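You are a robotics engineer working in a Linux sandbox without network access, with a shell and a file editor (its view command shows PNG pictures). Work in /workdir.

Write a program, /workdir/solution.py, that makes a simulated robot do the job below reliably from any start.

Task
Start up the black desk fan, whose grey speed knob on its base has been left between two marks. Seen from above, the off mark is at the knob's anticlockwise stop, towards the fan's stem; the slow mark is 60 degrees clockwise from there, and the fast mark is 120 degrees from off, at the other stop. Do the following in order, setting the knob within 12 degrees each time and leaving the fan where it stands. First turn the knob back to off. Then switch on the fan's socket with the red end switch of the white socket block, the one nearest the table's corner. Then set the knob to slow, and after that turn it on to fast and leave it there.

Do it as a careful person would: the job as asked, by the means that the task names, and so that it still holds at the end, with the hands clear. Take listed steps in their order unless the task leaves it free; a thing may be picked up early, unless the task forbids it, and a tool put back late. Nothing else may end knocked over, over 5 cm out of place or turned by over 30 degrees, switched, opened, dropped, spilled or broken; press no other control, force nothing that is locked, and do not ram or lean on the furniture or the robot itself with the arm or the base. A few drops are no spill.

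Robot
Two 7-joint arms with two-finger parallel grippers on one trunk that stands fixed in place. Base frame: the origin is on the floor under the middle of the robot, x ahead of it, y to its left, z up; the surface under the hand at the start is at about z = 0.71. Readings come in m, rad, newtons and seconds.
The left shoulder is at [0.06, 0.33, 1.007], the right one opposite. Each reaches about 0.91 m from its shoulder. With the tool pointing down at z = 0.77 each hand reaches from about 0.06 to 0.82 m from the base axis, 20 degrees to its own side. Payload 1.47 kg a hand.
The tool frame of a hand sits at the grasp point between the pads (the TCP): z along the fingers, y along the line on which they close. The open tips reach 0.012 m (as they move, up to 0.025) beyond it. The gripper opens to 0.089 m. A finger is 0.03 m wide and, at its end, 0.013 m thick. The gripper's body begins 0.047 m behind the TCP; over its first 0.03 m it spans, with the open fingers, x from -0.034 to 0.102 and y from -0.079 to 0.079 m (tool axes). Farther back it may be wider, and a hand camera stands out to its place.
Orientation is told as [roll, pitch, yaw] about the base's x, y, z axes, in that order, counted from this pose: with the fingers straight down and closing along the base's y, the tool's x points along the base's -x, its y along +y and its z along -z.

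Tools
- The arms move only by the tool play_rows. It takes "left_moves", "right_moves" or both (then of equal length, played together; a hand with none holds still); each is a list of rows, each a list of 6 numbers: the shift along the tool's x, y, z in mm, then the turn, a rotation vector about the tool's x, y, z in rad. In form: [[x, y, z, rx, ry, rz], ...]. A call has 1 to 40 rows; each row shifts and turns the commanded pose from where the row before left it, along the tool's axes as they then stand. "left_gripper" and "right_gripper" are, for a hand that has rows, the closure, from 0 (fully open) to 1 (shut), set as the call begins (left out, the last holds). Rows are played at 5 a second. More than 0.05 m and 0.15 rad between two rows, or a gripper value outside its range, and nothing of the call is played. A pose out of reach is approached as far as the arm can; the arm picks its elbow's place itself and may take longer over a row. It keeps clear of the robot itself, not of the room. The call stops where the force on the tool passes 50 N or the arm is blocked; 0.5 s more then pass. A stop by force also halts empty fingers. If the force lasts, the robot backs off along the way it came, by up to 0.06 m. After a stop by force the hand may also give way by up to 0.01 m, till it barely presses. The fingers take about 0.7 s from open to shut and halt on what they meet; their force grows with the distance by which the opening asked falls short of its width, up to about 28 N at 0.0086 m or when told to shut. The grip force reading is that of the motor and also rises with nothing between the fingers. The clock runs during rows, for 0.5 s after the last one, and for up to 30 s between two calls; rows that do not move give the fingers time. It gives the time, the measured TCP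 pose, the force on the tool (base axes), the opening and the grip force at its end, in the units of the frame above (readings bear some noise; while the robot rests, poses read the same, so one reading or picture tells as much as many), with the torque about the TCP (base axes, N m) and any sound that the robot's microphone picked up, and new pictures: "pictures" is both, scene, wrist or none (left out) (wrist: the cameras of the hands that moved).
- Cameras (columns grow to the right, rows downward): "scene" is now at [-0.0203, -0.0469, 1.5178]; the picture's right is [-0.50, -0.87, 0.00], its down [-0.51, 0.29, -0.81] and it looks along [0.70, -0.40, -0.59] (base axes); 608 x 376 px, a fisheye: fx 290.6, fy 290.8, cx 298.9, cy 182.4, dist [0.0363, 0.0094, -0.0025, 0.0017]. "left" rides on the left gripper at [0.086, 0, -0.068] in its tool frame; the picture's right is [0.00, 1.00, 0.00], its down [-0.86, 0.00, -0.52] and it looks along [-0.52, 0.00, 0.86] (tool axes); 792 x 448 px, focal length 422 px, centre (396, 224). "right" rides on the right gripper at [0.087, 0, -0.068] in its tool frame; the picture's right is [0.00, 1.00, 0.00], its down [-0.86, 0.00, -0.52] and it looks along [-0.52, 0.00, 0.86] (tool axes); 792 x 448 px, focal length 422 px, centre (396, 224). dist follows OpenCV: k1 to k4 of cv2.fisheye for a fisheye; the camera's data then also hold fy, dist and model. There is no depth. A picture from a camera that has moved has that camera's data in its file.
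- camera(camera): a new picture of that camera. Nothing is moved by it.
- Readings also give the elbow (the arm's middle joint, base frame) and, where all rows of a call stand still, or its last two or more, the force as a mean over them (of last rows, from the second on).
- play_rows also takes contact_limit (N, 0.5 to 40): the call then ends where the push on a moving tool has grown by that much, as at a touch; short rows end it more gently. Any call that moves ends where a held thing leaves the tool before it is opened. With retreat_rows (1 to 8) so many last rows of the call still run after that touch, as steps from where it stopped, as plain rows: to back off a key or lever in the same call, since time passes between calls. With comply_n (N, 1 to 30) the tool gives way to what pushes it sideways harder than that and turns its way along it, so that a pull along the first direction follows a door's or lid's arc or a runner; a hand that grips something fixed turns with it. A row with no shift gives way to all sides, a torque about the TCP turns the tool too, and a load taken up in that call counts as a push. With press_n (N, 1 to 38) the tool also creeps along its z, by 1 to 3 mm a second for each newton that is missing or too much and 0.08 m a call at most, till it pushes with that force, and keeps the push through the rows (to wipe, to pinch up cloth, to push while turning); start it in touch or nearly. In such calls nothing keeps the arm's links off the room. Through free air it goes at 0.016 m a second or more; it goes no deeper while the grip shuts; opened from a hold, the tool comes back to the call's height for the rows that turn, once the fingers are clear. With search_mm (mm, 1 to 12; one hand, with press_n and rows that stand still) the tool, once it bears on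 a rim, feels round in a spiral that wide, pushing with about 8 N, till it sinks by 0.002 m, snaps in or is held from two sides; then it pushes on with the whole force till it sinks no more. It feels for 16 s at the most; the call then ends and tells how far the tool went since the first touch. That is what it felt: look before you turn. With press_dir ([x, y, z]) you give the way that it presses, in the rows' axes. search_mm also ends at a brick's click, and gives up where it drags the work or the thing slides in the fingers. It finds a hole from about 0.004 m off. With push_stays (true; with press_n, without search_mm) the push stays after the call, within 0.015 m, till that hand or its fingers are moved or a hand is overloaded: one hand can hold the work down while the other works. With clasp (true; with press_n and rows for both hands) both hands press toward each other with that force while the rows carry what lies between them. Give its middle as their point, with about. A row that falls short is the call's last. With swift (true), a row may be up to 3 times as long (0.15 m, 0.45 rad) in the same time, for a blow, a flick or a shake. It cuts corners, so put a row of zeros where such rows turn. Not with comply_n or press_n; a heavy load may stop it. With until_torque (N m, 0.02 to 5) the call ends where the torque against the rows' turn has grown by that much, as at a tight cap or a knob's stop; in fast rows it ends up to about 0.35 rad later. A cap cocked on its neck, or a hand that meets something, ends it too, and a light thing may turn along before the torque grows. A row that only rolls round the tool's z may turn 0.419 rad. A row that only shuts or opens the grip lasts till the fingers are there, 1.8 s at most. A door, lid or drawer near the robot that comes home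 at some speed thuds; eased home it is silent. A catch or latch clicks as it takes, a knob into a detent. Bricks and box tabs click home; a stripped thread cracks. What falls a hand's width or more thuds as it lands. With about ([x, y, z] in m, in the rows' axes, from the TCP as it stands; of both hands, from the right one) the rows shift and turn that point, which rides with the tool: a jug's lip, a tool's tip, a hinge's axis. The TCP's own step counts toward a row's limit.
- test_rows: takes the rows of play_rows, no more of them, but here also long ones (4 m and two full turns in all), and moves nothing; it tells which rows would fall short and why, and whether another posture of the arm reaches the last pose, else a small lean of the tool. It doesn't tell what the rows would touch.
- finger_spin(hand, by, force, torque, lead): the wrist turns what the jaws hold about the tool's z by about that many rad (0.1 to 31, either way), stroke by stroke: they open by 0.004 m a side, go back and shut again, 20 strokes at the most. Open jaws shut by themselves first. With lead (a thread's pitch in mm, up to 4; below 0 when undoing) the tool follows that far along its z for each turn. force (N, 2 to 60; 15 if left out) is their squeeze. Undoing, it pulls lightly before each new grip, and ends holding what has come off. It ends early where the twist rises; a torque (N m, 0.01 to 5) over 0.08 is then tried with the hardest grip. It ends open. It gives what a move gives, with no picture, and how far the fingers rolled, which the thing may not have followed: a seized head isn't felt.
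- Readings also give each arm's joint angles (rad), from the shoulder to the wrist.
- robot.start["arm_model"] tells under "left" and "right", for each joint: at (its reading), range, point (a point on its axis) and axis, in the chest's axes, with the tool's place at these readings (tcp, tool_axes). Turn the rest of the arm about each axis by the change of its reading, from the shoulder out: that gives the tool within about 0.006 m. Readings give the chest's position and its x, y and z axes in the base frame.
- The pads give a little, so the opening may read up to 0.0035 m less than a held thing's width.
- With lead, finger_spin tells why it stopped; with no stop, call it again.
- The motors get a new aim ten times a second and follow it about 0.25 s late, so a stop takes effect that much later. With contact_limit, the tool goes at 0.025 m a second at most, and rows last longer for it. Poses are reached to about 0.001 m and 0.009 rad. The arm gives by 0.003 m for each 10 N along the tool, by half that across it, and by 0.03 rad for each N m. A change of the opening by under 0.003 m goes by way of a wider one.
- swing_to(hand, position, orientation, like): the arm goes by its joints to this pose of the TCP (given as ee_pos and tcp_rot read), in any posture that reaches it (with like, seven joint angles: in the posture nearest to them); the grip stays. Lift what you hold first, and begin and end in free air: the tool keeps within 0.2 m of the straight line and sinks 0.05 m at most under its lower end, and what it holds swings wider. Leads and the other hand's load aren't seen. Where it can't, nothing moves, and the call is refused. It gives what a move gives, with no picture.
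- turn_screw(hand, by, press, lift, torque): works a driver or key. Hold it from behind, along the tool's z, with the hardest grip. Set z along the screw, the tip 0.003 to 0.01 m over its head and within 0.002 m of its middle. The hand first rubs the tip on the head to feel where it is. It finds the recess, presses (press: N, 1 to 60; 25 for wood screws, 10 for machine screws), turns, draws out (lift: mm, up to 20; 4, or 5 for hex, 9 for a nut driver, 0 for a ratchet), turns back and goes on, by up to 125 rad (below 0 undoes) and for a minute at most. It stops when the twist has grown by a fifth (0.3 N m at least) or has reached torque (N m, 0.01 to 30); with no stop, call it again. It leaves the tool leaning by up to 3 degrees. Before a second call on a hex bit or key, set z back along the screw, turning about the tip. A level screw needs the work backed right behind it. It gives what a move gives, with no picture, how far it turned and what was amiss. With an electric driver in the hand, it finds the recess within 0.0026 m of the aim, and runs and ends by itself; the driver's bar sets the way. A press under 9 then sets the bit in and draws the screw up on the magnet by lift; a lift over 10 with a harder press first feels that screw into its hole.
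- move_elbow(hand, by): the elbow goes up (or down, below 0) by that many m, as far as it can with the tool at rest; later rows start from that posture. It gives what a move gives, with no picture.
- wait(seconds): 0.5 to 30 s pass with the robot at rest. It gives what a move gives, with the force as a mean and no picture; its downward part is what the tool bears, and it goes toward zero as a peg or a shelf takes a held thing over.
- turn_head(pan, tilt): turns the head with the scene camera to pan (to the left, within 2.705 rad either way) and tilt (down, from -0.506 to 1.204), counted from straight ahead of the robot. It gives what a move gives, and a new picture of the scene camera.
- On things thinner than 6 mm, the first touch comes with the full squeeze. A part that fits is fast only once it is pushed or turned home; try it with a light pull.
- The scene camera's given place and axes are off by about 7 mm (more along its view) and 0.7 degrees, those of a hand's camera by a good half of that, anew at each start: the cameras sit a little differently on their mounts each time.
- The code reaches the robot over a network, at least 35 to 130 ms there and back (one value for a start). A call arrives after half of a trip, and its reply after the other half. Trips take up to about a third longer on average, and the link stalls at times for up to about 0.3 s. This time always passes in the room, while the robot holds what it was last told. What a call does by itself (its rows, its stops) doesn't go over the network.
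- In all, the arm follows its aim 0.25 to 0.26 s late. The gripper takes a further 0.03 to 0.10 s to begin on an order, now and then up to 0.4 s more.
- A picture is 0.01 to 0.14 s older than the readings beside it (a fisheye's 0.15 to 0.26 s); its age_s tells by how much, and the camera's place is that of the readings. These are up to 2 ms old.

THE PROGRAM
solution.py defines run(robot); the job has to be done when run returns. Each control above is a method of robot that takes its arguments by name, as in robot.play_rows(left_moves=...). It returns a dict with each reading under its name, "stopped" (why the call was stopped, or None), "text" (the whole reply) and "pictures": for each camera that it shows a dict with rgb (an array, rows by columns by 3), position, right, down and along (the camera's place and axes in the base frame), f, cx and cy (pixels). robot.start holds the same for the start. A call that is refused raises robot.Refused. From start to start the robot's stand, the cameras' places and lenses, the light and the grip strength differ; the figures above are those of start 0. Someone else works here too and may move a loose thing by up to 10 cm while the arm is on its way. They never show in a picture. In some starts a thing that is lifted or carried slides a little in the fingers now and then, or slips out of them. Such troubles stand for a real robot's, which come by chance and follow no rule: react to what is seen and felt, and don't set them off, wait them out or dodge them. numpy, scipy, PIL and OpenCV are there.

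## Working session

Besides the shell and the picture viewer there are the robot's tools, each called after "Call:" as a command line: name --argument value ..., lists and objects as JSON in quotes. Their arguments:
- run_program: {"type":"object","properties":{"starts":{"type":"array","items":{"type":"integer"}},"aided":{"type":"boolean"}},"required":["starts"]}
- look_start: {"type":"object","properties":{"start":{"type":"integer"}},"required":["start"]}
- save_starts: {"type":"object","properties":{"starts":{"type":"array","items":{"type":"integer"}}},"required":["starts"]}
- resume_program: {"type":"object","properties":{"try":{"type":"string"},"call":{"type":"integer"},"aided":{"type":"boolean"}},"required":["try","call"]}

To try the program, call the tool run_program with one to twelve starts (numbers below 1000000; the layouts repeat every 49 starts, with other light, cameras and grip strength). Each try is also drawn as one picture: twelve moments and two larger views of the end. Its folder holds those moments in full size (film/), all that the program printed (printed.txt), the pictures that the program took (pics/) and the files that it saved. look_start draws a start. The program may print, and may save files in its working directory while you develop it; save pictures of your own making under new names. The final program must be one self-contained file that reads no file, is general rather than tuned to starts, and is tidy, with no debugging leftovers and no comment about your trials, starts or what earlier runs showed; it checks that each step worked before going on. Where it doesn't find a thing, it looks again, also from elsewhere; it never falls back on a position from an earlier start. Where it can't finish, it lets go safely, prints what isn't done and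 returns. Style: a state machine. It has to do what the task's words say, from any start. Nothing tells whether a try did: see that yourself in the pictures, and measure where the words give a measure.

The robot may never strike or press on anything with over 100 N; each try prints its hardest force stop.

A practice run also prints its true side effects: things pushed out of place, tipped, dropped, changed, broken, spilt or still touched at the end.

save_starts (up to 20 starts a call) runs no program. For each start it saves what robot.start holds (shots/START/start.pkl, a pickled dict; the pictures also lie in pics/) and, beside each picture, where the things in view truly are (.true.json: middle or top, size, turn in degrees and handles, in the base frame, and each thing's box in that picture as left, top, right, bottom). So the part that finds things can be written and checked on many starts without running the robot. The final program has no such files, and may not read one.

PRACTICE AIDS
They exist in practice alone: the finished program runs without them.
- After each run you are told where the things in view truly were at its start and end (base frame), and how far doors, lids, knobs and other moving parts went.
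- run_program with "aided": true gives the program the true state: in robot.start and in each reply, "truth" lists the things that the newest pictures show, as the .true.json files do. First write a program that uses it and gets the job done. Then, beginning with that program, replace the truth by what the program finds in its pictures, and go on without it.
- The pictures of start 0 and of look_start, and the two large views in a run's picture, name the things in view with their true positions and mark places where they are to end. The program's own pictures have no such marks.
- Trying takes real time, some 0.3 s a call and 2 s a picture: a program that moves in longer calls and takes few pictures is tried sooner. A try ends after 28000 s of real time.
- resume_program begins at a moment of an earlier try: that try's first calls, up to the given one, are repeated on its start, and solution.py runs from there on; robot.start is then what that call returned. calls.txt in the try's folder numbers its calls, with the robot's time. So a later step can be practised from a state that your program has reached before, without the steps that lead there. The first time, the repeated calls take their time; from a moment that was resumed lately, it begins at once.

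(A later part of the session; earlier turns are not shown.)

Call:
run_program --starts '[19623,24541,29447,34337,39224,88001,88002,88003,412904,412905,970016,970017]'

```text
start 19623: the program ran to its end; ended at 181 s after 82 calls; force stops 0; side effects: none; picture: runs/024_start19623/film.png
truly, at the start (base frame, m): desk fan speed dial middle [0.83, 0.006, 0.757], turned to 30.0 degrees (shut 0.0, open 120.0); fourth socket switch middle [0.395, 0.0, 0.75], turned to -10.0 degrees (shut -10.0, open 10.0); glue gun plug middle [0.465, -0.18, 0.758], turned 90.0 degrees; laptop adapter plug middle [0.465, -0.09, 0.758], turned 90.0 degrees; second socket switch middle [0.395, -0.18, 0.75], turned to -10.0 degrees (shut -10.0, open 10.0); soldering iron plug middle [0.465, -0.27, 0.758], turned 90.0 degrees; desk fan plug middle [0.465, 0.0, 0.758], turned 90.0 degrees; third socket switch middle [0.395, -0.09, 0.75], turned to -10.0 degrees (shut -10.0, open 10.0); first socket switch middle [0.395, -0.27, 0.75], turned to -10.0 degrees (shut -10.0, open 10.0); desk fan cord middle [0.673, -0.08, 0.749]; desk fan vanes middle [0.83, -0.023, 0.975], turned to 0.3 degrees (shut 0.0, open 180.0)
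truly, at the end (base frame, m): desk fan speed dial middle [0.83, 0.006, 0.757], turned to 120.0 degrees (shut 0.0, open 120.0); fourth socket switch middle [0.393, 0.0, 0.75], turned to 10.0 degrees (shut -10.0, open 10.0); soldering iron plug middle [0.465, -0.27, 0.758], turned 90.0 degrees; first socket switch middle [0.395, -0.27, 0.75], turned to -10.0 degrees (shut -10.0, open 10.0); glue gun plug middle [0.465, -0.18, 0.758], turned 90.0 degrees; second socket switch middle [0.395, -0.18, 0.75], turned to -10.0 degrees (shut -10.0, open 10.0); laptop adapter plug middle [0.465, -0.09, 0.758], turned 90.0 degrees; third socket switch middle [0.395, -0.09, 0.75], turned to -10.0 degrees (shut -10.0, open 10.0); glue gun cord middle [0.506, -0.596, 0.717]; solder reel middle [0.65, -0.5, 0.724], turned 90.0 degrees
truly, parts that move: desk fan speed dial turns from 0 (shut) to 120 (open) degrees: 30 at the start, -0 to 120 on the way, 120 at the end; fourth socket switch turns from -10 (shut) to 10 (open) degrees: -10 at the start, -10 to 10 on the way, 10 at the end; second socket switch turns from -10 (shut) to 10 (open) degrees: -10 at the start, -10 to -10 on the way, -10 at the end; third socket switch turns from -10 (shut) to 10 (open) degrees: -10 at the start, -10 to -10 on the way, -10 at the end; first socket switch turns from -10 (shut) to 10 (open) degrees: -10 at the start, -10 to -10 on the way, -10 at the end; desk fan vanes turns from 0 (shut) to 180 (open) degrees: 0.3 at the start, 0.3 to 189293 on the way, 189293 at the end
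Done: turn the knob to off (it reads 0 degrees)
Done: switch on the fan's socket (its I end is down)
Done: set the knob to slow (it reads 60 degrees)
Done: turn the knob on to fast (it reads 119 degrees)

start 24541: the program ran to its end; ended at 179 s after 79 calls; force stops 0; side effects: none; picture: runs/024_start24541/film.png
truly, at the start (base frame, m): desk fan speed dial middle [0.78, 0.005, 0.757], turned to 30.0 degrees (shut 0.0, open 120.0); fourth socket switch middle [0.345, 0.0, 0.75], turned to -10.0 degrees (shut -10.0, open 10.0); desk fan plug middle [0.415, 0.0, 0.758], turned 90.0 degrees; glue gun plug middle [0.415, -0.18, 0.758], turned 90.0 degrees; laptop adapter plug middle [0.415, -0.09, 0.758], turned 90.0 degrees; second socket switch middle [0.345, -0.18, 0.75], turned to -10.0 degrees (shut -10.0, open 10.0); third socket switch middle [0.345, -0.09, 0.75], turned to -10.0 degrees (shut -10.0, open 10.0); soldering iron plug middle [0.415, -0.27, 0.758], turned 90.0 degrees; first socket switch middle [0.345, -0.27, 0.75], turned to -10.0 degrees (shut -10.0, open 10.0); desk fan vanes middle [0.78, -0.023, 0.975], turned to 0.3 degrees (shut 0.0, open 180.0); desk fan cord middle [0.623, -0.08, 0.749]
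truly, at the end (base frame, m): desk fan speed dial middle [0.779, 0.005, 0.757], turned to 119.9 degrees (shut 0.0, open 120.0); fourth socket switch middle [0.343, 0.0, 0.75], turned to 10.0 degrees (shut -10.0, open 10.0); soldering iron plug middle [0.415, -0.27, 0.758], turned 90.0 degrees; first socket switch middle [0.345, -0.27, 0.75], turned to -10.0 degrees (shut -10.0, open 10.0); glue gun plug middle [0.415, -0.18, 0.758], turned 90.0 degrees; second socket switch middle [0.345, -0.18, 0.75], turned to -10.0 degrees (shut -10.0, open 10.0); laptop adapter plug middle [0.415, -0.09, 0.758], turned 90.0 degrees; third socket switch middle [0.345, -0.09, 0.75], turned to -10.0 degrees (shut -10.0, open 10.0); solder reel middle [0.6, -0.5, 0.724], turned 90.0 degrees; glue gun cord middle [0.456, -0.597, 0.717]
truly, parts that move: desk fan speed dial turns from 0 (shut) to 120 (open) degrees: 30 at the start, -0 to 119.9 on the way, 119.9 at the end; fourth socket switch turns from -10 (shut) to 10 (open) degrees: -10 at the start, -10 to 10 on the way, 10 at the end; second socket switch turns from -10 (shut) to 10 (open) degrees: -10 at the start, -10 to -10 on the way, -10 at the end; third socket switch turns from -10 (shut) to 10 (open) degrees: -10 at the start, -10 to -10 on the way, -10 at the end; first socket switch turns from -10 (shut) to 10 (open) degrees: -10 at the start, -10 to -10 on the way, -10 at the end; desk fan vanes turns from 0 (shut) to 180 (open) degrees: 0.3 at the start, 0.3 to 178733 on the way, 178733 at the end
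Done: turn the knob to off (it reads 0 degrees)
Done: switch on the fan's socket (its I end is down)
Done: set the knob to slow (it reads 60 degrees)
Done: turn the knob on to fast (it reads 117 degrees)

start 29447: the program ran to its end; ended at 174 s after 79 calls; force stops 0; side effects: none; picture: runs/024_start29447/film.png
truly, at the start (base frame, m): desk fan speed dial middle [0.78, 0.006, 0.757], turned to 30.0 degrees (shut 0.0, open 120.0); fourth socket switch middle [0.345, 0.0, 0.75], turned to -10.0 degrees (shut -10.0, open 10.0); glue gun plug middle [0.415, -0.18, 0.758], turned 90.0 degrees; soldering iron plug middle [0.415, -0.27, 0.758], turned 90.0 degrees; second socket switch middle [0.345, -0.18, 0.75], turned to -10.0 degrees (shut -10.0, open 10.0); first socket switch middle [0.345, -0.27, 0.75], turned to -10.0 degrees (shut -10.0, open 10.0); laptop adapter plug middle [0.415, -0.09, 0.758], turned 90.0 degrees; third socket switch middle [0.345, -0.09, 0.75], turned to -10.0 degrees (shut -10.0, open 10.0); desk fan plug middle [0.415, 0.0, 0.758], turned 90.0 degrees; desk fan cord middle [0.623, -0.08, 0.749]; desk fan vanes middle [0.78, -0.023, 0.975], turned to 0.3 degrees (shut 0.0, open 180.0)
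truly, at the end (base frame, m): desk fan speed dial middle [0.78, 0.006, 0.757], turned to 120.0 degrees (shut 0.0, open 120.0); fourth socket switch middle [0.343, 0.0, 0.75], turned to 10.0 degrees (shut -10.0, open 10.0); soldering iron plug middle [0.415, -0.27, 0.758], turned 90.0 degrees; first socket switch middle [0.345, -0.27, 0.75], turned to -10.0 degrees (shut -10.0, open 10.0); glue gun plug middle [0.415, -0.18, 0.758], turned 90.0 degrees; second socket switch middle [0.345, -0.18, 0.75], turned to -10.0 degrees (shut -10.0, open 10.0); laptop adapter plug middle [0.415, -0.09, 0.758], turned 90.0 degrees; third socket switch middle [0.345, -0.09, 0.75], turned to -10.0 degrees (shut -10.0, open 10.0); solder reel middle [0.6, -0.5, 0.724], turned 90.0 degrees; glue gun cord middle [0.456, -0.596, 0.717]
truly, parts that move: desk fan speed dial turns from 0 (shut) to 120 (open) degrees: 30 at the start, 0 to 120 on the way, 120 at the end; fourth socket switch turns from -10 (shut) to 10 (open) degrees: -10 at the start, -10 to 10 on the way, 10 at the end; second socket switch turns from -10 (shut) to 10 (open) degrees: -10 at the start, -10 to -10 on the way, -10 at the end; first socket switch turns from -10 (shut) to 10 (open) degrees: -10 at the start, -10 to -10 on the way, -10 at the end; third socket switch turns from -10 (shut) to 10 (open) degrees: -10 at the start, -10 to -10 on the way, -10 at the end; desk fan vanes turns from 0 (shut) to 180 (open) degrees: 0.3 at the start, 0.3 to 170348 on the way, 170348 at the end
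Done: turn the knob to off (it reads 0 degrees)
Done: switch on the fan's socket (its I end is down)
Done: set the knob to slow (it reads 60 degrees)
Done: turn the knob on to fast (it reads 118 degrees)

start 34337: the program ran to its end; ended at 174 s after 79 calls; force stops 0; side effects: none; picture: runs/024_start34337/film.png
truly, at the start (base frame, m): desk fan speed dial middle [0.73, 0.006, 0.757], turned to 30.0 degrees (shut 0.0, open 120.0); fourth socket switch middle [0.295, 0.0, 0.75], turned to -10.0 degrees (shut -10.0, open 10.0); glue gun plug middle [0.365, -0.18, 0.758], turned 90.0 degrees; soldering iron plug middle [0.365, -0.27, 0.758], turned 90.0 degrees; laptop adapter plug middle [0.365, -0.09, 0.758], turned 90.0 degrees; second socket switch middle [0.295, -0.18, 0.75], turned to -10.0 degrees (shut -10.0, open 10.0); desk fan plug middle [0.365, 0.0, 0.758], turned 90.0 degrees; first socket switch middle [0.295, -0.27, 0.75], turned to -10.0 degrees (shut -10.0, open 10.0); third socket switch middle [0.295, -0.09, 0.75], turned to -10.0 degrees (shut -10.0, open 10.0); desk fan cord middle [0.573, -0.08, 0.749]; desk fan vanes middle [0.73, -0.023, 0.975], turned to 0.3 degrees (shut 0.0, open 180.0); desk fan middle [0.73, -0.065, 0.909], turned 180.0 degrees
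truly, at the end (base frame, m): desk fan speed dial middle [0.73, 0.006, 0.757], turned to 120.0 degrees (shut 0.0, open 120.0); fourth socket switch middle [0.293, 0.0, 0.75], turned to 10.0 degrees (shut -10.0, open 10.0); soldering iron plug middle [0.365, -0.27, 0.758], turned 90.0 degrees; first socket switch middle [0.295, -0.27, 0.75], turned to -10.0 degrees (shut -10.0, open 10.0); glue gun plug middle [0.365, -0.18, 0.758], turned 90.0 degrees; second socket switch middle [0.295, -0.18, 0.75], turned to -10.0 degrees (shut -10.0, open 10.0); laptop adapter plug middle [0.365, -0.09, 0.758], turned 90.0 degrees; solder reel middle [0.55, -0.5, 0.724], turned 90.0 degrees; third socket switch middle [0.295, -0.09, 0.75], turned to -10.0 degrees (shut -10.0, open 10.0); glue gun cord middle [0.406, -0.596, 0.717]; laptop adapter cord middle [0.615, -0.522, 0.717]; desk fan cord middle [0.573, -0.08, 0.749]
truly, parts that move: desk fan speed dial turns from 0 (shut) to 120 (open) degrees: 30 at the start, 0.2 to 120 on the way, 120 at the end; fourth socket switch turns from -10 (shut) to 10 (open) degrees: -10 at the start, -10 to 10 on the way, 10 at the end; second socket switch turns from -10 (shut) to 10 (open) degrees: -10 at the start, -10 to -10 on the way, -10 at the end; first socket switch turns from -10 (shut) to 10 (open) degrees: -10 at the start, -10 to -10 on the way, -10 at the end; third socket switch turns from -10 (shut) to 10 (open) degrees: -10 at the start, -10 to -10 on the way, -10 at the end; desk fan vanes turns from 0 (shut) to 180 (open) degrees: 0.3 at the start, 0.3 to 172306 on the way, 172306 at the end
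Done: turn the knob to off (it reads 1 degrees)
Done: switch on the fan's socket (its I end is down)
Done: set the knob to slow (it reads 59 degrees)
Done: turn the knob on to fast (it reads 118 degrees)

start 39224: the program ran to its end; ended at 178 s after 79 calls; force stops 0; side effects: none; picture: runs/024_start39224/film.png
truly, at the start (base frame, m): desk fan speed dial middle [0.78, 0.006, 0.757], turned to 30.0 degrees (shut 0.0, open 120.0); fourth socket switch middle [0.345, 0.0, 0.75], turned to -10.0 degrees (shut -10.0, open 10.0); glue gun plug middle [0.415, -0.18, 0.758], turned 90.0 degrees; laptop adapter plug middle [0.415, -0.09, 0.758], turned 90.0 degrees; soldering iron plug middle [0.415, -0.27, 0.758], turned 90.0 degrees; second socket switch middle [0.345, -0.18, 0.75], turned to -10.0 degrees (shut -10.0, open 10.0); third socket switch middle [0.345, -0.09, 0.75], turned to -10.0 degrees (shut -10.0, open 10.0); desk fan plug middle [0.415, 0.0, 0.758], turned 90.0 degrees; first socket switch middle [0.345, -0.27, 0.75], turned to -10.0 degrees (shut -10.0, open 10.0); desk fan cord middle [0.623, -0.08, 0.749]; desk fan vanes middle [0.78, -0.023, 0.975], turned to 0.3 degrees (shut 0.0, open 180.0); desk fan middle [0.78, -0.065, 0.909], turned 180.0 degrees
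truly, at the end (base frame, m): desk fan speed dial middle [0.78, 0.006, 0.757], turned to 119.8 degrees (shut 0.0, open 120.0); fourth socket switch middle [0.343, 0.0, 0.75], turned to 10.0 degrees (shut -10.0, open 10.0); soldering iron plug middle [0.415, -0.27, 0.758], turned 90.0 degrees; first socket switch middle [0.345, -0.27, 0.75], turned to -10.0 degrees (shut -10.0, open 10.0); glue gun plug middle [0.415, -0.18, 0.758], turned 90.0 degrees; second socket switch middle [0.345, -0.18, 0.75], turned to -10.0 degrees (shut -10.0, open 10.0); laptop adapter plug middle [0.415, -0.09, 0.758], turned 90.0 degrees; third socket switch middle [0.345, -0.09, 0.75], turned to -10.0 degrees (shut -10.0, open 10.0); solder reel middle [0.6, -0.5, 0.724], turned 90.0 degrees; glue gun cord middle [0.456, -0.596, 0.717]
truly, parts that move: desk fan speed dial turns from 0 (shut) to 120 (open) degrees: 30 at the start, 0 to 119.8 on the way, 119.8 at the end; fourth socket switch turns from -10 (shut) to 10 (open) degrees: -10 at the start, -10 to 10 on the way, 10 at the end; second socket switch turns from -10 (shut) to 10 (open) degrees: -10 at the start, -10 to -10 on the way, -10 at the end; third socket switch turns from -10 (shut) to 10 (open) degrees: -10 at the start, -10 to -10 on the way, -10 at the end; first socket switch turns from -10 (shut) to 10 (open) degrees: -10 at the start, -10 to -10 on the way, -10 at the end; desk fan vanes turns from 0 (shut) to 180 (open) degrees: 0.3 at the start, 0.3 to 175692 on the way, 175692 at the end
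Done: turn the knob to off (it reads 0 degrees)
Done: switch on the fan's socket (its I end is down)
Done: set the knob to slow (it reads 60 degrees)
Done: turn the knob on to fast (it reads 118 degrees)

start 88001: the program ran to its end; ended at 179 s after 79 calls; force stops 0; side effects: none; picture: runs/024_start88001/film.png
truly, at the start (base frame, m): desk fan speed dial middle [0.78, 0.006, 0.757], turned to 30.0 degrees (shut 0.0, open 120.0); fourth socket switch middle [0.345, 0.0, 0.75], turned to -10.0 degrees (shut -10.0, open 10.0); glue gun plug middle [0.415, -0.18, 0.758], turned 90.0 degrees; soldering iron plug middle [0.415, -0.27, 0.758], turned 90.0 degrees; laptop adapter plug middle [0.415, -0.09, 0.758], turned 90.0 degrees; second socket switch middle [0.345, -0.18, 0.75], turned to -10.0 degrees (shut -10.0, open 10.0); first socket switch middle [0.345, -0.27, 0.75], turned to -10.0 degrees (shut -10.0, open 10.0); third socket switch middle [0.345, -0.09, 0.75], turned to -10.0 degrees (shut -10.0, open 10.0); desk fan plug middle [0.415, 0.0, 0.758], turned 90.0 degrees; desk fan vanes middle [0.78, -0.023, 0.975], turned to 0.3 degrees (shut 0.0, open 180.0); desk fan cord middle [0.623, -0.08, 0.749]
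truly, at the end (base frame, m): desk fan speed dial middle [0.78, 0.006, 0.757], turned to 120.0 degrees (shut 0.0, open 120.0); fourth socket switch middle [0.343, 0.0, 0.75], turned to 10.0 degrees (shut -10.0, open 10.0); soldering iron plug middle [0.415, -0.27, 0.758], turned 90.0 degrees; first socket switch middle [0.345, -0.27, 0.75], turned to -10.0 degrees (shut -10.0, open 10.0); glue gun plug middle [0.415, -0.18, 0.758], turned 90.0 degrees; second socket switch middle [0.345, -0.18, 0.75], turned to -10.0 degrees (shut -10.0, open 10.0); laptop adapter plug middle [0.415, -0.09, 0.758], turned 90.0 degrees; third socket switch middle [0.345, -0.09, 0.75], turned to -10.0 degrees (shut -10.0, open 10.0); solder reel middle [0.6, -0.5, 0.724], turned 90.0 degrees; glue gun cord middle [0.456, -0.596, 0.717]
truly, parts that move: desk fan speed dial turns from 0 (shut) to 120 (open) degrees: 30 at the start, 0.1 to 120 on the way, 120 at the end; fourth socket switch turns from -10 (shut) to 10 (open) degrees: -10 at the start, -10 to 10 on the way, 10 at the end; second socket switch turns from -10 (shut) to 10 (open) degrees: -10 at the start, -10 to -10 on the way, -10 at the end; first socket switch turns from -10 (shut) to 10 (open) degrees: -10 at the start, -10 to -10 on the way, -10 at the end; third socket switch turns from -10 (shut) to 10 (open) degrees: -10 at the start, -10 to -10 on the way, -10 at the end; desk fan vanes turns from 0 (shut) to 180 (open) degrees: 0.3 at the start, 0.3 to 175660 on the way, 175660 at the end
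Done: turn the knob to off (it reads 0 degrees)
Done: switch on the fan's socket (its I end is down)
Done: set the knob to slow (it reads 60 degrees)
Done: turn the knob on to fast (it reads 119 degrees)

start 88002: the program ran to its end; ended at 181 s after 79 calls; force stops 0; side effects: none; picture: runs/024_start88002/film.png
truly, at the start (base frame, m): desk fan speed dial middle [0.78, 0.005, 0.757], turned to 30.0 degrees (shut 0.0, open 120.0); fourth socket switch middle [0.345, 0.0, 0.75], turned to -10.0 degrees (shut -10.0, open 10.0); desk fan plug middle [0.415, 0.0, 0.758], turned 90.0 degrees; laptop adapter plug middle [0.415, -0.09, 0.758], turned 90.0 degrees; glue gun plug middle [0.415, -0.18, 0.758], turned 90.0 degrees; third socket switch middle [0.345, -0.09, 0.75], turned to -10.0 degrees (shut -10.0, open 10.0); second socket switch middle [0.345, -0.18, 0.75], turned to -10.0 degrees (shut -10.0, open 10.0); soldering iron plug middle [0.415, -0.27, 0.758], turned 90.0 degrees; first socket switch middle [0.345, -0.27, 0.75], turned to -10.0 degrees (shut -10.0, open 10.0); desk fan vanes middle [0.78, -0.023, 0.975], turned to 0.3 degrees (shut 0.0, open 180.0); desk fan cord middle [0.623, -0.08, 0.749]
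truly, at the end (base frame, m): desk fan speed dial middle [0.78, 0.005, 0.757], turned to 120.0 degrees (shut 0.0, open 120.0); fourth socket switch middle [0.343, 0.0, 0.75], turned to 10.0 degrees (shut -10.0, open 10.0); soldering iron plug middle [0.415, -0.27, 0.758], turned 90.0 degrees; first socket switch middle [0.345, -0.27, 0.75], turned to -10.0 degrees (shut -10.0, open 10.0); glue gun plug middle [0.415, -0.18, 0.758], turned 90.0 degrees; second socket switch middle [0.345, -0.18, 0.75], turned to -10.0 degrees (shut -10.0, open 10.0); laptop adapter plug middle [0.415, -0.09, 0.758], turned 90.0 degrees; third socket switch middle [0.345, -0.09, 0.75], turned to -10.0 degrees (shut -10.0, open 10.0); solder reel middle [0.6, -0.5, 0.724], turned 90.0 degrees; glue gun cord middle [0.456, -0.597, 0.717]
truly, parts that move: desk fan speed dial turns from 0 (shut) to 120 (open) degrees: 30 at the start, 0.5 to 120 on the way, 120 at the end; fourth socket switch turns from -10 (shut) to 10 (open) degrees: -10 at the start, -10 to 10 on the way, 10 at the end; third socket switch turns from -10 (shut) to 10 (open) degrees: -10 at the start, -10 to -10 on the way, -10 at the end; second socket switch turns from -10 (shut) to 10 (open) degrees: -10 at the start, -10 to -10 on the way, -10 at the end; first socket switch turns from -10 (shut) to 10 (open) degrees: -10 at the start, -10 to -10 on the way, -10 at the end; desk fan vanes turns from 0 (shut) to 180 (open) degrees: 0.3 at the start, 0.3 to 177209 on the way, 177209 at the end
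Done: turn the knob to off (it reads 0 degrees)
Done: switch on the fan's socket (its I end is down)
Done: set the knob to slow (it reads 59 degrees)
Done: turn the knob on to fast (it reads 119 degrees)

start 88003: the program ran to its end; ended at 177 s after 79 calls; force stops 0; side effects: none; picture: runs/024_start88003/film.png
truly, at the start (base frame, m): desk fan speed dial middle [0.78, 0.005, 0.757], turned to 30.0 degrees (shut 0.0, open 120.0); fourth socket switch middle [0.345, 0.0, 0.75], turned to -10.0 degrees (shut -10.0, open 10.0); glue gun plug middle [0.415, -0.18, 0.758], turned 90.0 degrees; desk fan plug middle [0.415, 0.0, 0.758], turned 90.0 degrees; laptop adapter plug middle [0.415, -0.09, 0.758], turned 90.0 degrees; second socket switch middle [0.345, -0.18, 0.75], turned to -10.0 degrees (shut -10.0, open 10.0); third socket switch middle [0.345, -0.09, 0.75], turned to -10.0 degrees (shut -10.0, open 10.0); soldering iron plug middle [0.415, -0.27, 0.758], turned 90.0 degrees; first socket switch middle [0.345, -0.27, 0.75], turned to -10.0 degrees (shut -10.0, open 10.0); desk fan vanes middle [0.78, -0.023, 0.975], turned to 0.3 degrees (shut 0.0, open 180.0)
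truly, at the end (base frame, m): desk fan speed dial middle [0.779, 0.005, 0.757], turned to 120.0 degrees (shut 0.0, open 120.0); fourth socket switch middle [0.343, 0.0, 0.75], turned to 10.0 degrees (shut -10.0, open 10.0); soldering iron plug middle [0.415, -0.27, 0.758], turned 90.0 degrees; first socket switch middle [0.345, -0.27, 0.75], turned to -10.0 degrees (shut -10.0, open 10.0); glue gun plug middle [0.415, -0.18, 0.758], turned 90.0 degrees; second socket switch middle [0.345, -0.18, 0.75], turned to -10.0 degrees (shut -10.0, open 10.0); laptop adapter plug middle [0.415, -0.09, 0.758], turned 90.0 degrees; third socket switch middle [0.345, -0.09, 0.75], turned to -10.0 degrees (shut -10.0, open 10.0); solder reel middle [0.6, -0.5, 0.724], turned 90.0 degrees; glue gun cord middle [0.456, -0.597, 0.717]
truly, parts that move: desk fan speed dial turns from 0 (shut) to 120 (open) degrees: 30 at the start, 0.1 to 120 on the way, 120 at the end; fourth socket switch turns from -10 (shut) to 10 (open) degrees: -10 at the start, -10 to 10 on the way, 10 at the end; second socket switch turns from -10 (shut) to 10 (open) degrees: -10 at the start, -10 to -10 on the way, -10 at the end; third socket switch turns from -10 (shut) to 10 (open) degrees: -10 at the start, -10 to -10 on the way, -10 at the end; first socket switch turns from -10 (shut) to 10 (open) degrees: -10 at the start, -10 to -10 on the way, -10 at the end; desk fan vanes turns from 0 (shut) to 180 (open) degrees: 0.3 at the start, 0.3 to 174161 on the way, 174161 at the end
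Done: turn the knob to off (it reads 1 degrees)
Done: switch on the fan's socket (its I end is down)
Done: set the knob to slow (it reads 59 degrees)
Done: turn the knob on to fast (it reads 118 degrees)

start 412904: the program ran to its end; ended at 172 s after 79 calls; force stops 0; side effects: none; picture: runs/024_start412904/film.png
truly, at the start (base frame, m): desk fan speed dial middle [0.73, 0.006, 0.757], turned to 30.0 degrees (shut 0.0, open 120.0); fourth socket switch middle [0.295, 0.0, 0.75], turned to -10.0 degrees (shut -10.0, open 10.0); glue gun plug middle [0.365, -0.18, 0.758], turned 90.0 degrees; laptop adapter plug middle [0.365, -0.09, 0.758], turned 90.0 degrees; soldering iron plug middle [0.365, -0.27, 0.758], turned 90.0 degrees; second socket switch middle [0.295, -0.18, 0.75], turned to -10.0 degrees (shut -10.0, open 10.0); desk fan plug middle [0.365, 0.0, 0.758], turned 90.0 degrees; third socket switch middle [0.295, -0.09, 0.75], turned to -10.0 degrees (shut -10.0, open 10.0); first socket switch middle [0.295, -0.27, 0.75], turned to -10.0 degrees (shut -10.0, open 10.0); desk fan cord middle [0.573, -0.08, 0.749]; desk fan vanes middle [0.73, -0.023, 0.975], turned to 0.3 degrees (shut 0.0, open 180.0); desk fan middle [0.73, -0.065, 0.909], turned 180.0 degrees; parts bin middle [0.77, -0.24, 0.772], turned 90.0 degrees; solder reel middle [0.55, -0.5, 0.724], turned 90.0 degrees
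truly, at the end (base frame, m): desk fan speed dial middle [0.73, 0.006, 0.757], turned to 120.0 degrees (shut 0.0, open 120.0); fourth socket switch middle [0.293, 0.0, 0.75], turned to 10.0 degrees (shut -10.0, open 10.0); soldering iron plug middle [0.365, -0.27, 0.758], turned 90.0 degrees; first socket switch middle [0.295, -0.27, 0.75], turned to -10.0 degrees (shut -10.0, open 10.0); glue gun plug middle [0.365, -0.18, 0.758], turned 90.0 degrees; second socket switch middle [0.295, -0.18, 0.75], turned to -10.0 degrees (shut -10.0, open 10.0); laptop adapter plug middle [0.365, -0.09, 0.758], turned 90.0 degrees; solder reel middle [0.55, -0.5, 0.724], turned 90.0 degrees; third socket switch middle [0.295, -0.09, 0.75], turned to -10.0 degrees (shut -10.0, open 10.0); glue gun cord middle [0.406, -0.596, 0.717]; laptop adapter cord middle [0.615, -0.522, 0.717]; desk fan cord middle [0.573, -0.08, 0.75]
truly, parts that move: desk fan speed dial turns from 0 (shut) to 120 (open) degrees: 30 at the start, -0 to 120 on the way, 120 at the end; fourth socket switch turns from -10 (shut) to 10 (open) degrees: -10 at the start, -10 to 10 on the way, 10 at the end; second socket switch turns from -10 (shut) to 10 (open) degrees: -10 at the start, -10 to -10 on the way, -10 at the end; third socket switch turns from -10 (shut) to 10 (open) degrees: -10 at the start, -10 to -10 on the way, -10 at the end; first socket switch turns from -10 (shut) to 10 (open) degrees: -10 at the start, -10 to -10 on the way, -10 at the end; desk fan vanes turns from 0 (shut) to 180 (open) degrees: 0.3 at the start, 0.3 to 172366 on the way, 172366 at the end
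Done: turn the knob to off (it reads 0 degrees)
Done: switch on the fan's socket (its I end is down)
Done: set the knob to slow (it reads 59 degrees)
Done: turn the knob on to fast (it reads 118 degrees)

start 412905: the program ran to its end; ended at 180 s after 82 calls; force stops 0; side effects: none; picture: runs/024_start412905/film.png
truly, at the start (base frame, m): desk fan speed dial middle [0.83, 0.006, 0.757], turned to 30.0 degrees (shut 0.0, open 120.0); fourth socket switch middle [0.395, 0.0, 0.75], turned to -10.0 degrees (shut -10.0, open 10.0); glue gun plug middle [0.465, -0.18, 0.758], turned 90.0 degrees; laptop adapter plug middle [0.465, -0.09, 0.758], turned 90.0 degrees; second socket switch middle [0.395, -0.18, 0.75], turned to -10.0 degrees (shut -10.0, open 10.0); soldering iron plug middle [0.465, -0.27, 0.758], turned 90.0 degrees; third socket switch middle [0.395, -0.09, 0.75], turned to -10.0 degrees (shut -10.0, open 10.0); first socket switch middle [0.395, -0.27, 0.75], turned to -10.0 degrees (shut -10.0, open 10.0); desk fan plug middle [0.465, 0.0, 0.758], turned 90.0 degrees; desk fan cord middle [0.673, -0.08, 0.749]; desk fan vanes middle [0.83, -0.023, 0.975], turned to 0.3 degrees (shut 0.0, open 180.0)
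truly, at the end (base frame, m): desk fan speed dial middle [0.83, 0.006, 0.757], turned to 119.9 degrees (shut 0.0, open 120.0); fourth socket switch middle [0.393, 0.0, 0.75], turned to 10.0 degrees (shut -10.0, open 10.0); soldering iron plug middle [0.465, -0.27, 0.758], turned 90.0 degrees; first socket switch middle [0.395, -0.27, 0.75], turned to -10.0 degrees (shut -10.0, open 10.0); glue gun plug middle [0.465, -0.18, 0.758], turned 90.0 degrees; second socket switch middle [0.395, -0.18, 0.75], turned to -10.0 degrees (shut -10.0, open 10.0); laptop adapter plug middle [0.465, -0.09, 0.758], turned 90.0 degrees; third socket switch middle [0.395, -0.09, 0.75], turned to -10.0 degrees (shut -10.0, open 10.0); glue gun cord middle [0.506, -0.596, 0.717]; solder reel middle [0.65, -0.5, 0.724], turned 90.0 degrees
truly, parts that move: desk fan speed dial turns from 0 (shut) to 120 (open) degrees: 30 at the start, -0 to 119.9 on the way, 119.9 at the end; fourth socket switch turns from -10 (shut) to 10 (open) degrees: -10 at the start, -10 to 10 on the way, 10 at the end; second socket switch turns from -10 (shut) to 10 (open) degrees: -10 at the start, -10 to -10 on the way, -10 at the end; third socket switch turns from -10 (shut) to 10 (open) degrees: -10 at the start, -10 to -10 on the way, -10 at the end; first socket switch turns from -10 (shut) to 10 (open) degrees: -10 at the start, -10 to -10 on the way, -10 at the end; desk fan vanes turns from 0 (shut) to 180 (open) degrees: 0.3 at the start, 0.3 to 184937 on the way, 184937 at the end
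Done: turn the knob to off (it reads 1 degrees)
Done: switch on the fan's socket (its I end is down)
Done: set the knob to slow (it reads 61 degrees)
Done: turn the knob on to fast (it reads 119 degrees)

start 970016: the program ran to its end; ended at 174 s after 79 calls; force stops 0; side effects: none; picture: runs/024_start970016/film.png
truly, at the start (base frame, m): desk fan speed dial middle [0.73, 0.006, 0.757], turned to 30.0 degrees (shut 0.0, open 120.0); fourth socket switch middle [0.295, 0.0, 0.75], turned to -10.0 degrees (shut -10.0, open 10.0); laptop adapter plug middle [0.365, -0.09, 0.758], turned 90.0 degrees; glue gun plug middle [0.365, -0.18, 0.758], turned 90.0 degrees; desk fan plug middle [0.365, 0.0, 0.758], turned 90.0 degrees; third socket switch middle [0.295, -0.09, 0.75], turned to -10.0 degrees (shut -10.0, open 10.0); second socket switch middle [0.295, -0.18, 0.75], turned to -10.0 degrees (shut -10.0, open 10.0); soldering iron plug middle [0.365, -0.27, 0.758], turned 90.0 degrees; first socket switch middle [0.295, -0.27, 0.75], turned to -10.0 degrees (shut -10.0, open 10.0); desk fan vanes middle [0.73, -0.023, 0.975], turned to 0.3 degrees (shut 0.0, open 180.0); desk fan cord middle [0.573, -0.08, 0.749]; desk fan middle [0.73, -0.065, 0.909], turned 180.0 degrees
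truly, at the end (base frame, m): desk fan speed dial middle [0.73, 0.006, 0.757], turned to 120.0 degrees (shut 0.0, open 120.0); fourth socket switch middle [0.293, 0.0, 0.75], turned to 10.0 degrees (shut -10.0, open 10.0); soldering iron plug middle [0.365, -0.27, 0.758], turned 90.0 degrees; first socket switch middle [0.295, -0.27, 0.75], turned to -10.0 degrees (shut -10.0, open 10.0); glue gun plug middle [0.365, -0.18, 0.758], turned 90.0 degrees; second socket switch middle [0.295, -0.18, 0.75], turned to -10.0 degrees (shut -10.0, open 10.0); laptop adapter plug middle [0.365, -0.09, 0.758], turned 90.0 degrees; solder reel middle [0.55, -0.5, 0.724], turned 90.0 degrees; third socket switch middle [0.295, -0.09, 0.75], turned to -10.0 degrees (shut -10.0, open 10.0); glue gun cord middle [0.406, -0.596, 0.717]; laptop adapter cord middle [0.615, -0.522, 0.717]; desk fan cord middle [0.573, -0.08, 0.749]
truly, parts that move: desk fan speed dial turns from 0 (shut) to 120 (open) degrees: 30 at the start, -0 to 120 on the way, 120 at the end; fourth socket switch turns from -10 (shut) to 10 (open) degrees: -10 at the start, -10 to 10 on the way, 10 at the end; third socket switch turns from -10 (shut) to 10 (open) degrees: -10 at the start, -10 to -10 on the way, -10 at the end; second socket switch turns from -10 (shut) to 10 (open) degrees: -10 at the start, -10 to -10 on the way, -10 at the end; first socket switch turns from -10 (shut) to 10 (open) degrees: -10 at the start, -10 to -10 on the way, -10 at the end; desk fan vanes turns from 0 (shut) to 180 (open) degrees: 0.3 at the start, 0.3 to 171366 on the way, 171366 at the end
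Done: turn the knob to off (it reads 0 degrees)
Done: switch on the fan's socket (its I end is down)
Done: set the knob to slow (it reads 60 degrees)
Done: turn the knob on to fast (it reads 119 degrees)

start 970017: the program ran to its end; ended at 181 s after 82 calls; force stops 0; side effects: none; picture: runs/024_start970017/film.png
truly, at the start (base frame, m): desk fan speed dial middle [0.83, 0.006, 0.757], turned to 30.0 degrees (shut 0.0, open 120.0); fourth socket switch middle [0.395, 0.0, 0.75], turned to -10.0 degrees (shut -10.0, open 10.0); glue gun plug middle [0.465, -0.18, 0.758], turned 90.0 degrees; soldering iron plug middle [0.465, -0.27, 0.758], turned 90.0 degrees; second socket switch middle [0.395, -0.18, 0.75], turned to -10.0 degrees (shut -10.0, open 10.0); first socket switch middle [0.395, -0.27, 0.75], turned to -10.0 degrees (shut -10.0, open 10.0); laptop adapter plug middle [0.465, -0.09, 0.758], turned 90.0 degrees; desk fan plug middle [0.465, 0.0, 0.758], turned 90.0 degrees; third socket switch middle [0.395, -0.09, 0.75], turned to -10.0 degrees (shut -10.0, open 10.0); desk fan cord middle [0.673, -0.08, 0.749]; desk fan vanes middle [0.83, -0.023, 0.975], turned to 0.3 degrees (shut 0.0, open 180.0)
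truly, at the end (base frame, m): desk fan speed dial middle [0.83, 0.006, 0.757], turned to 120.0 degrees (shut 0.0, open 120.0); fourth socket switch middle [0.393, 0.0, 0.75], turned to 10.0 degrees (shut -10.0, open 10.0); soldering iron plug middle [0.465, -0.27, 0.758], turned 90.0 degrees; first socket switch middle [0.395, -0.27, 0.75], turned to -10.0 degrees (shut -10.0, open 10.0); glue gun plug middle [0.465, -0.18, 0.758], turned 90.0 degrees; second socket switch middle [0.395, -0.18, 0.75], turned to -10.0 degrees (shut -10.0, open 10.0); laptop adapter plug middle [0.465, -0.09, 0.758], turned 90.0 degrees; third socket switch middle [0.395, -0.09, 0.75], turned to -10.0 degrees (shut -10.0, open 10.0); glue gun cord middle [0.506, -0.596, 0.717]; solder reel middle [0.65, -0.5, 0.724], turned 90.0 degrees
truly, parts that move: desk fan speed dial turns from 0 (shut) to 120 (open) degrees: 30 at the start, 0 to 120 on the way, 120 at the end; fourth socket switch turns from -10 (shut) to 10 (open) degrees: -10 at the start, -10 to 10 on the way, 10 at the end; second socket switch turns from -10 (shut) to 10 (open) degrees: -10 at the start, -10 to -10 on the way, -10 at the end; first socket switch turns from -10 (shut) to 10 (open) degrees: -10 at the start, -10 to -10 on the way, -10 at the end; third socket switch turns from -10 (shut) to 10 (open) degrees: -10 at the start, -10 to -10 on the way, -10 at the end; desk fan vanes turns from 0 (shut) to 180 (open) degrees: 0.3 at the start, 0.3 to 185569 on the way, 185569 at the end
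Done: turn the knob to off (it reads 0 degrees)
Done: switch on the fan's socket (its I end is down)
Done: set the knob to slow (it reads 59 degrees)
Done: turn the knob on to fast (it reads 119 degrees)
```

View /workdir/runs/024_start970017/film.png

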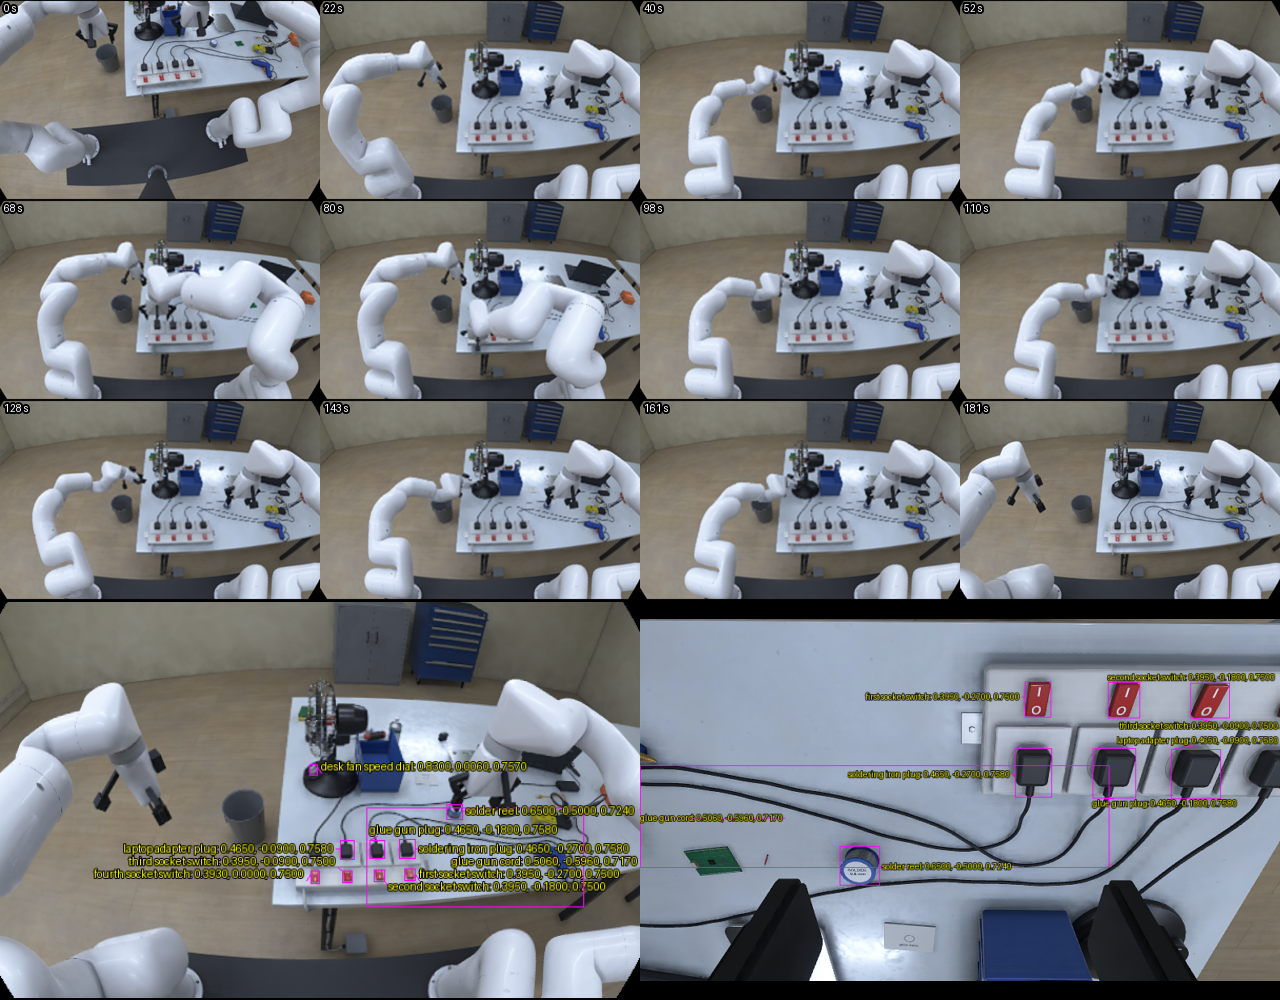

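```bash
cd /workdir && md5sum solution.py sol_v7.py runs/024_start970017/solution.py && grep -nE "open\(|pickle|imwrite|truth|json|import " solution.py; python3 -m pyflakes solution.py 2>&1 | head; for r in runs/024_*; do echo $r $(grep -c turn_head $r/calls.txt) $(grep -c test_rows $r/calls.txt) $(wc -l < $r/calls.txt); done
```

```text
39f391608db985088ccdaa8a8d33c3e0  solution.py
39f391608db985088ccdaa8a8d33c3e0  sol_v7.py
39f391608db985088ccdaa8a8d33c3e0  runs/024_start970017/solution.py
9:from collections import Counter, namedtuple
10:from enum import Enum, auto
11:from itertools import permutations
13:import cv2
14:import numpy as np
15:from scipy.ndimage import maximum_filter
16:from scipy.spatial.transform import Rotation
python3.13: No module named pyflakes
runs/024_start19623 1 6 82
runs/024_start24541 1 3 79
runs/024_start29447 1 3 79
runs/024_start34337 1 3 79
runs/024_start39224 1 3 79
runs/024_start412904 1 3 79
runs/024_start412905 1 6 82
runs/024_start88001 1 3 79
runs/024_start88002 1 3 79
runs/024_start88003 1 3 79
runs/024_start970016 1 3 79
runs/024_start970017 1 6 82
```

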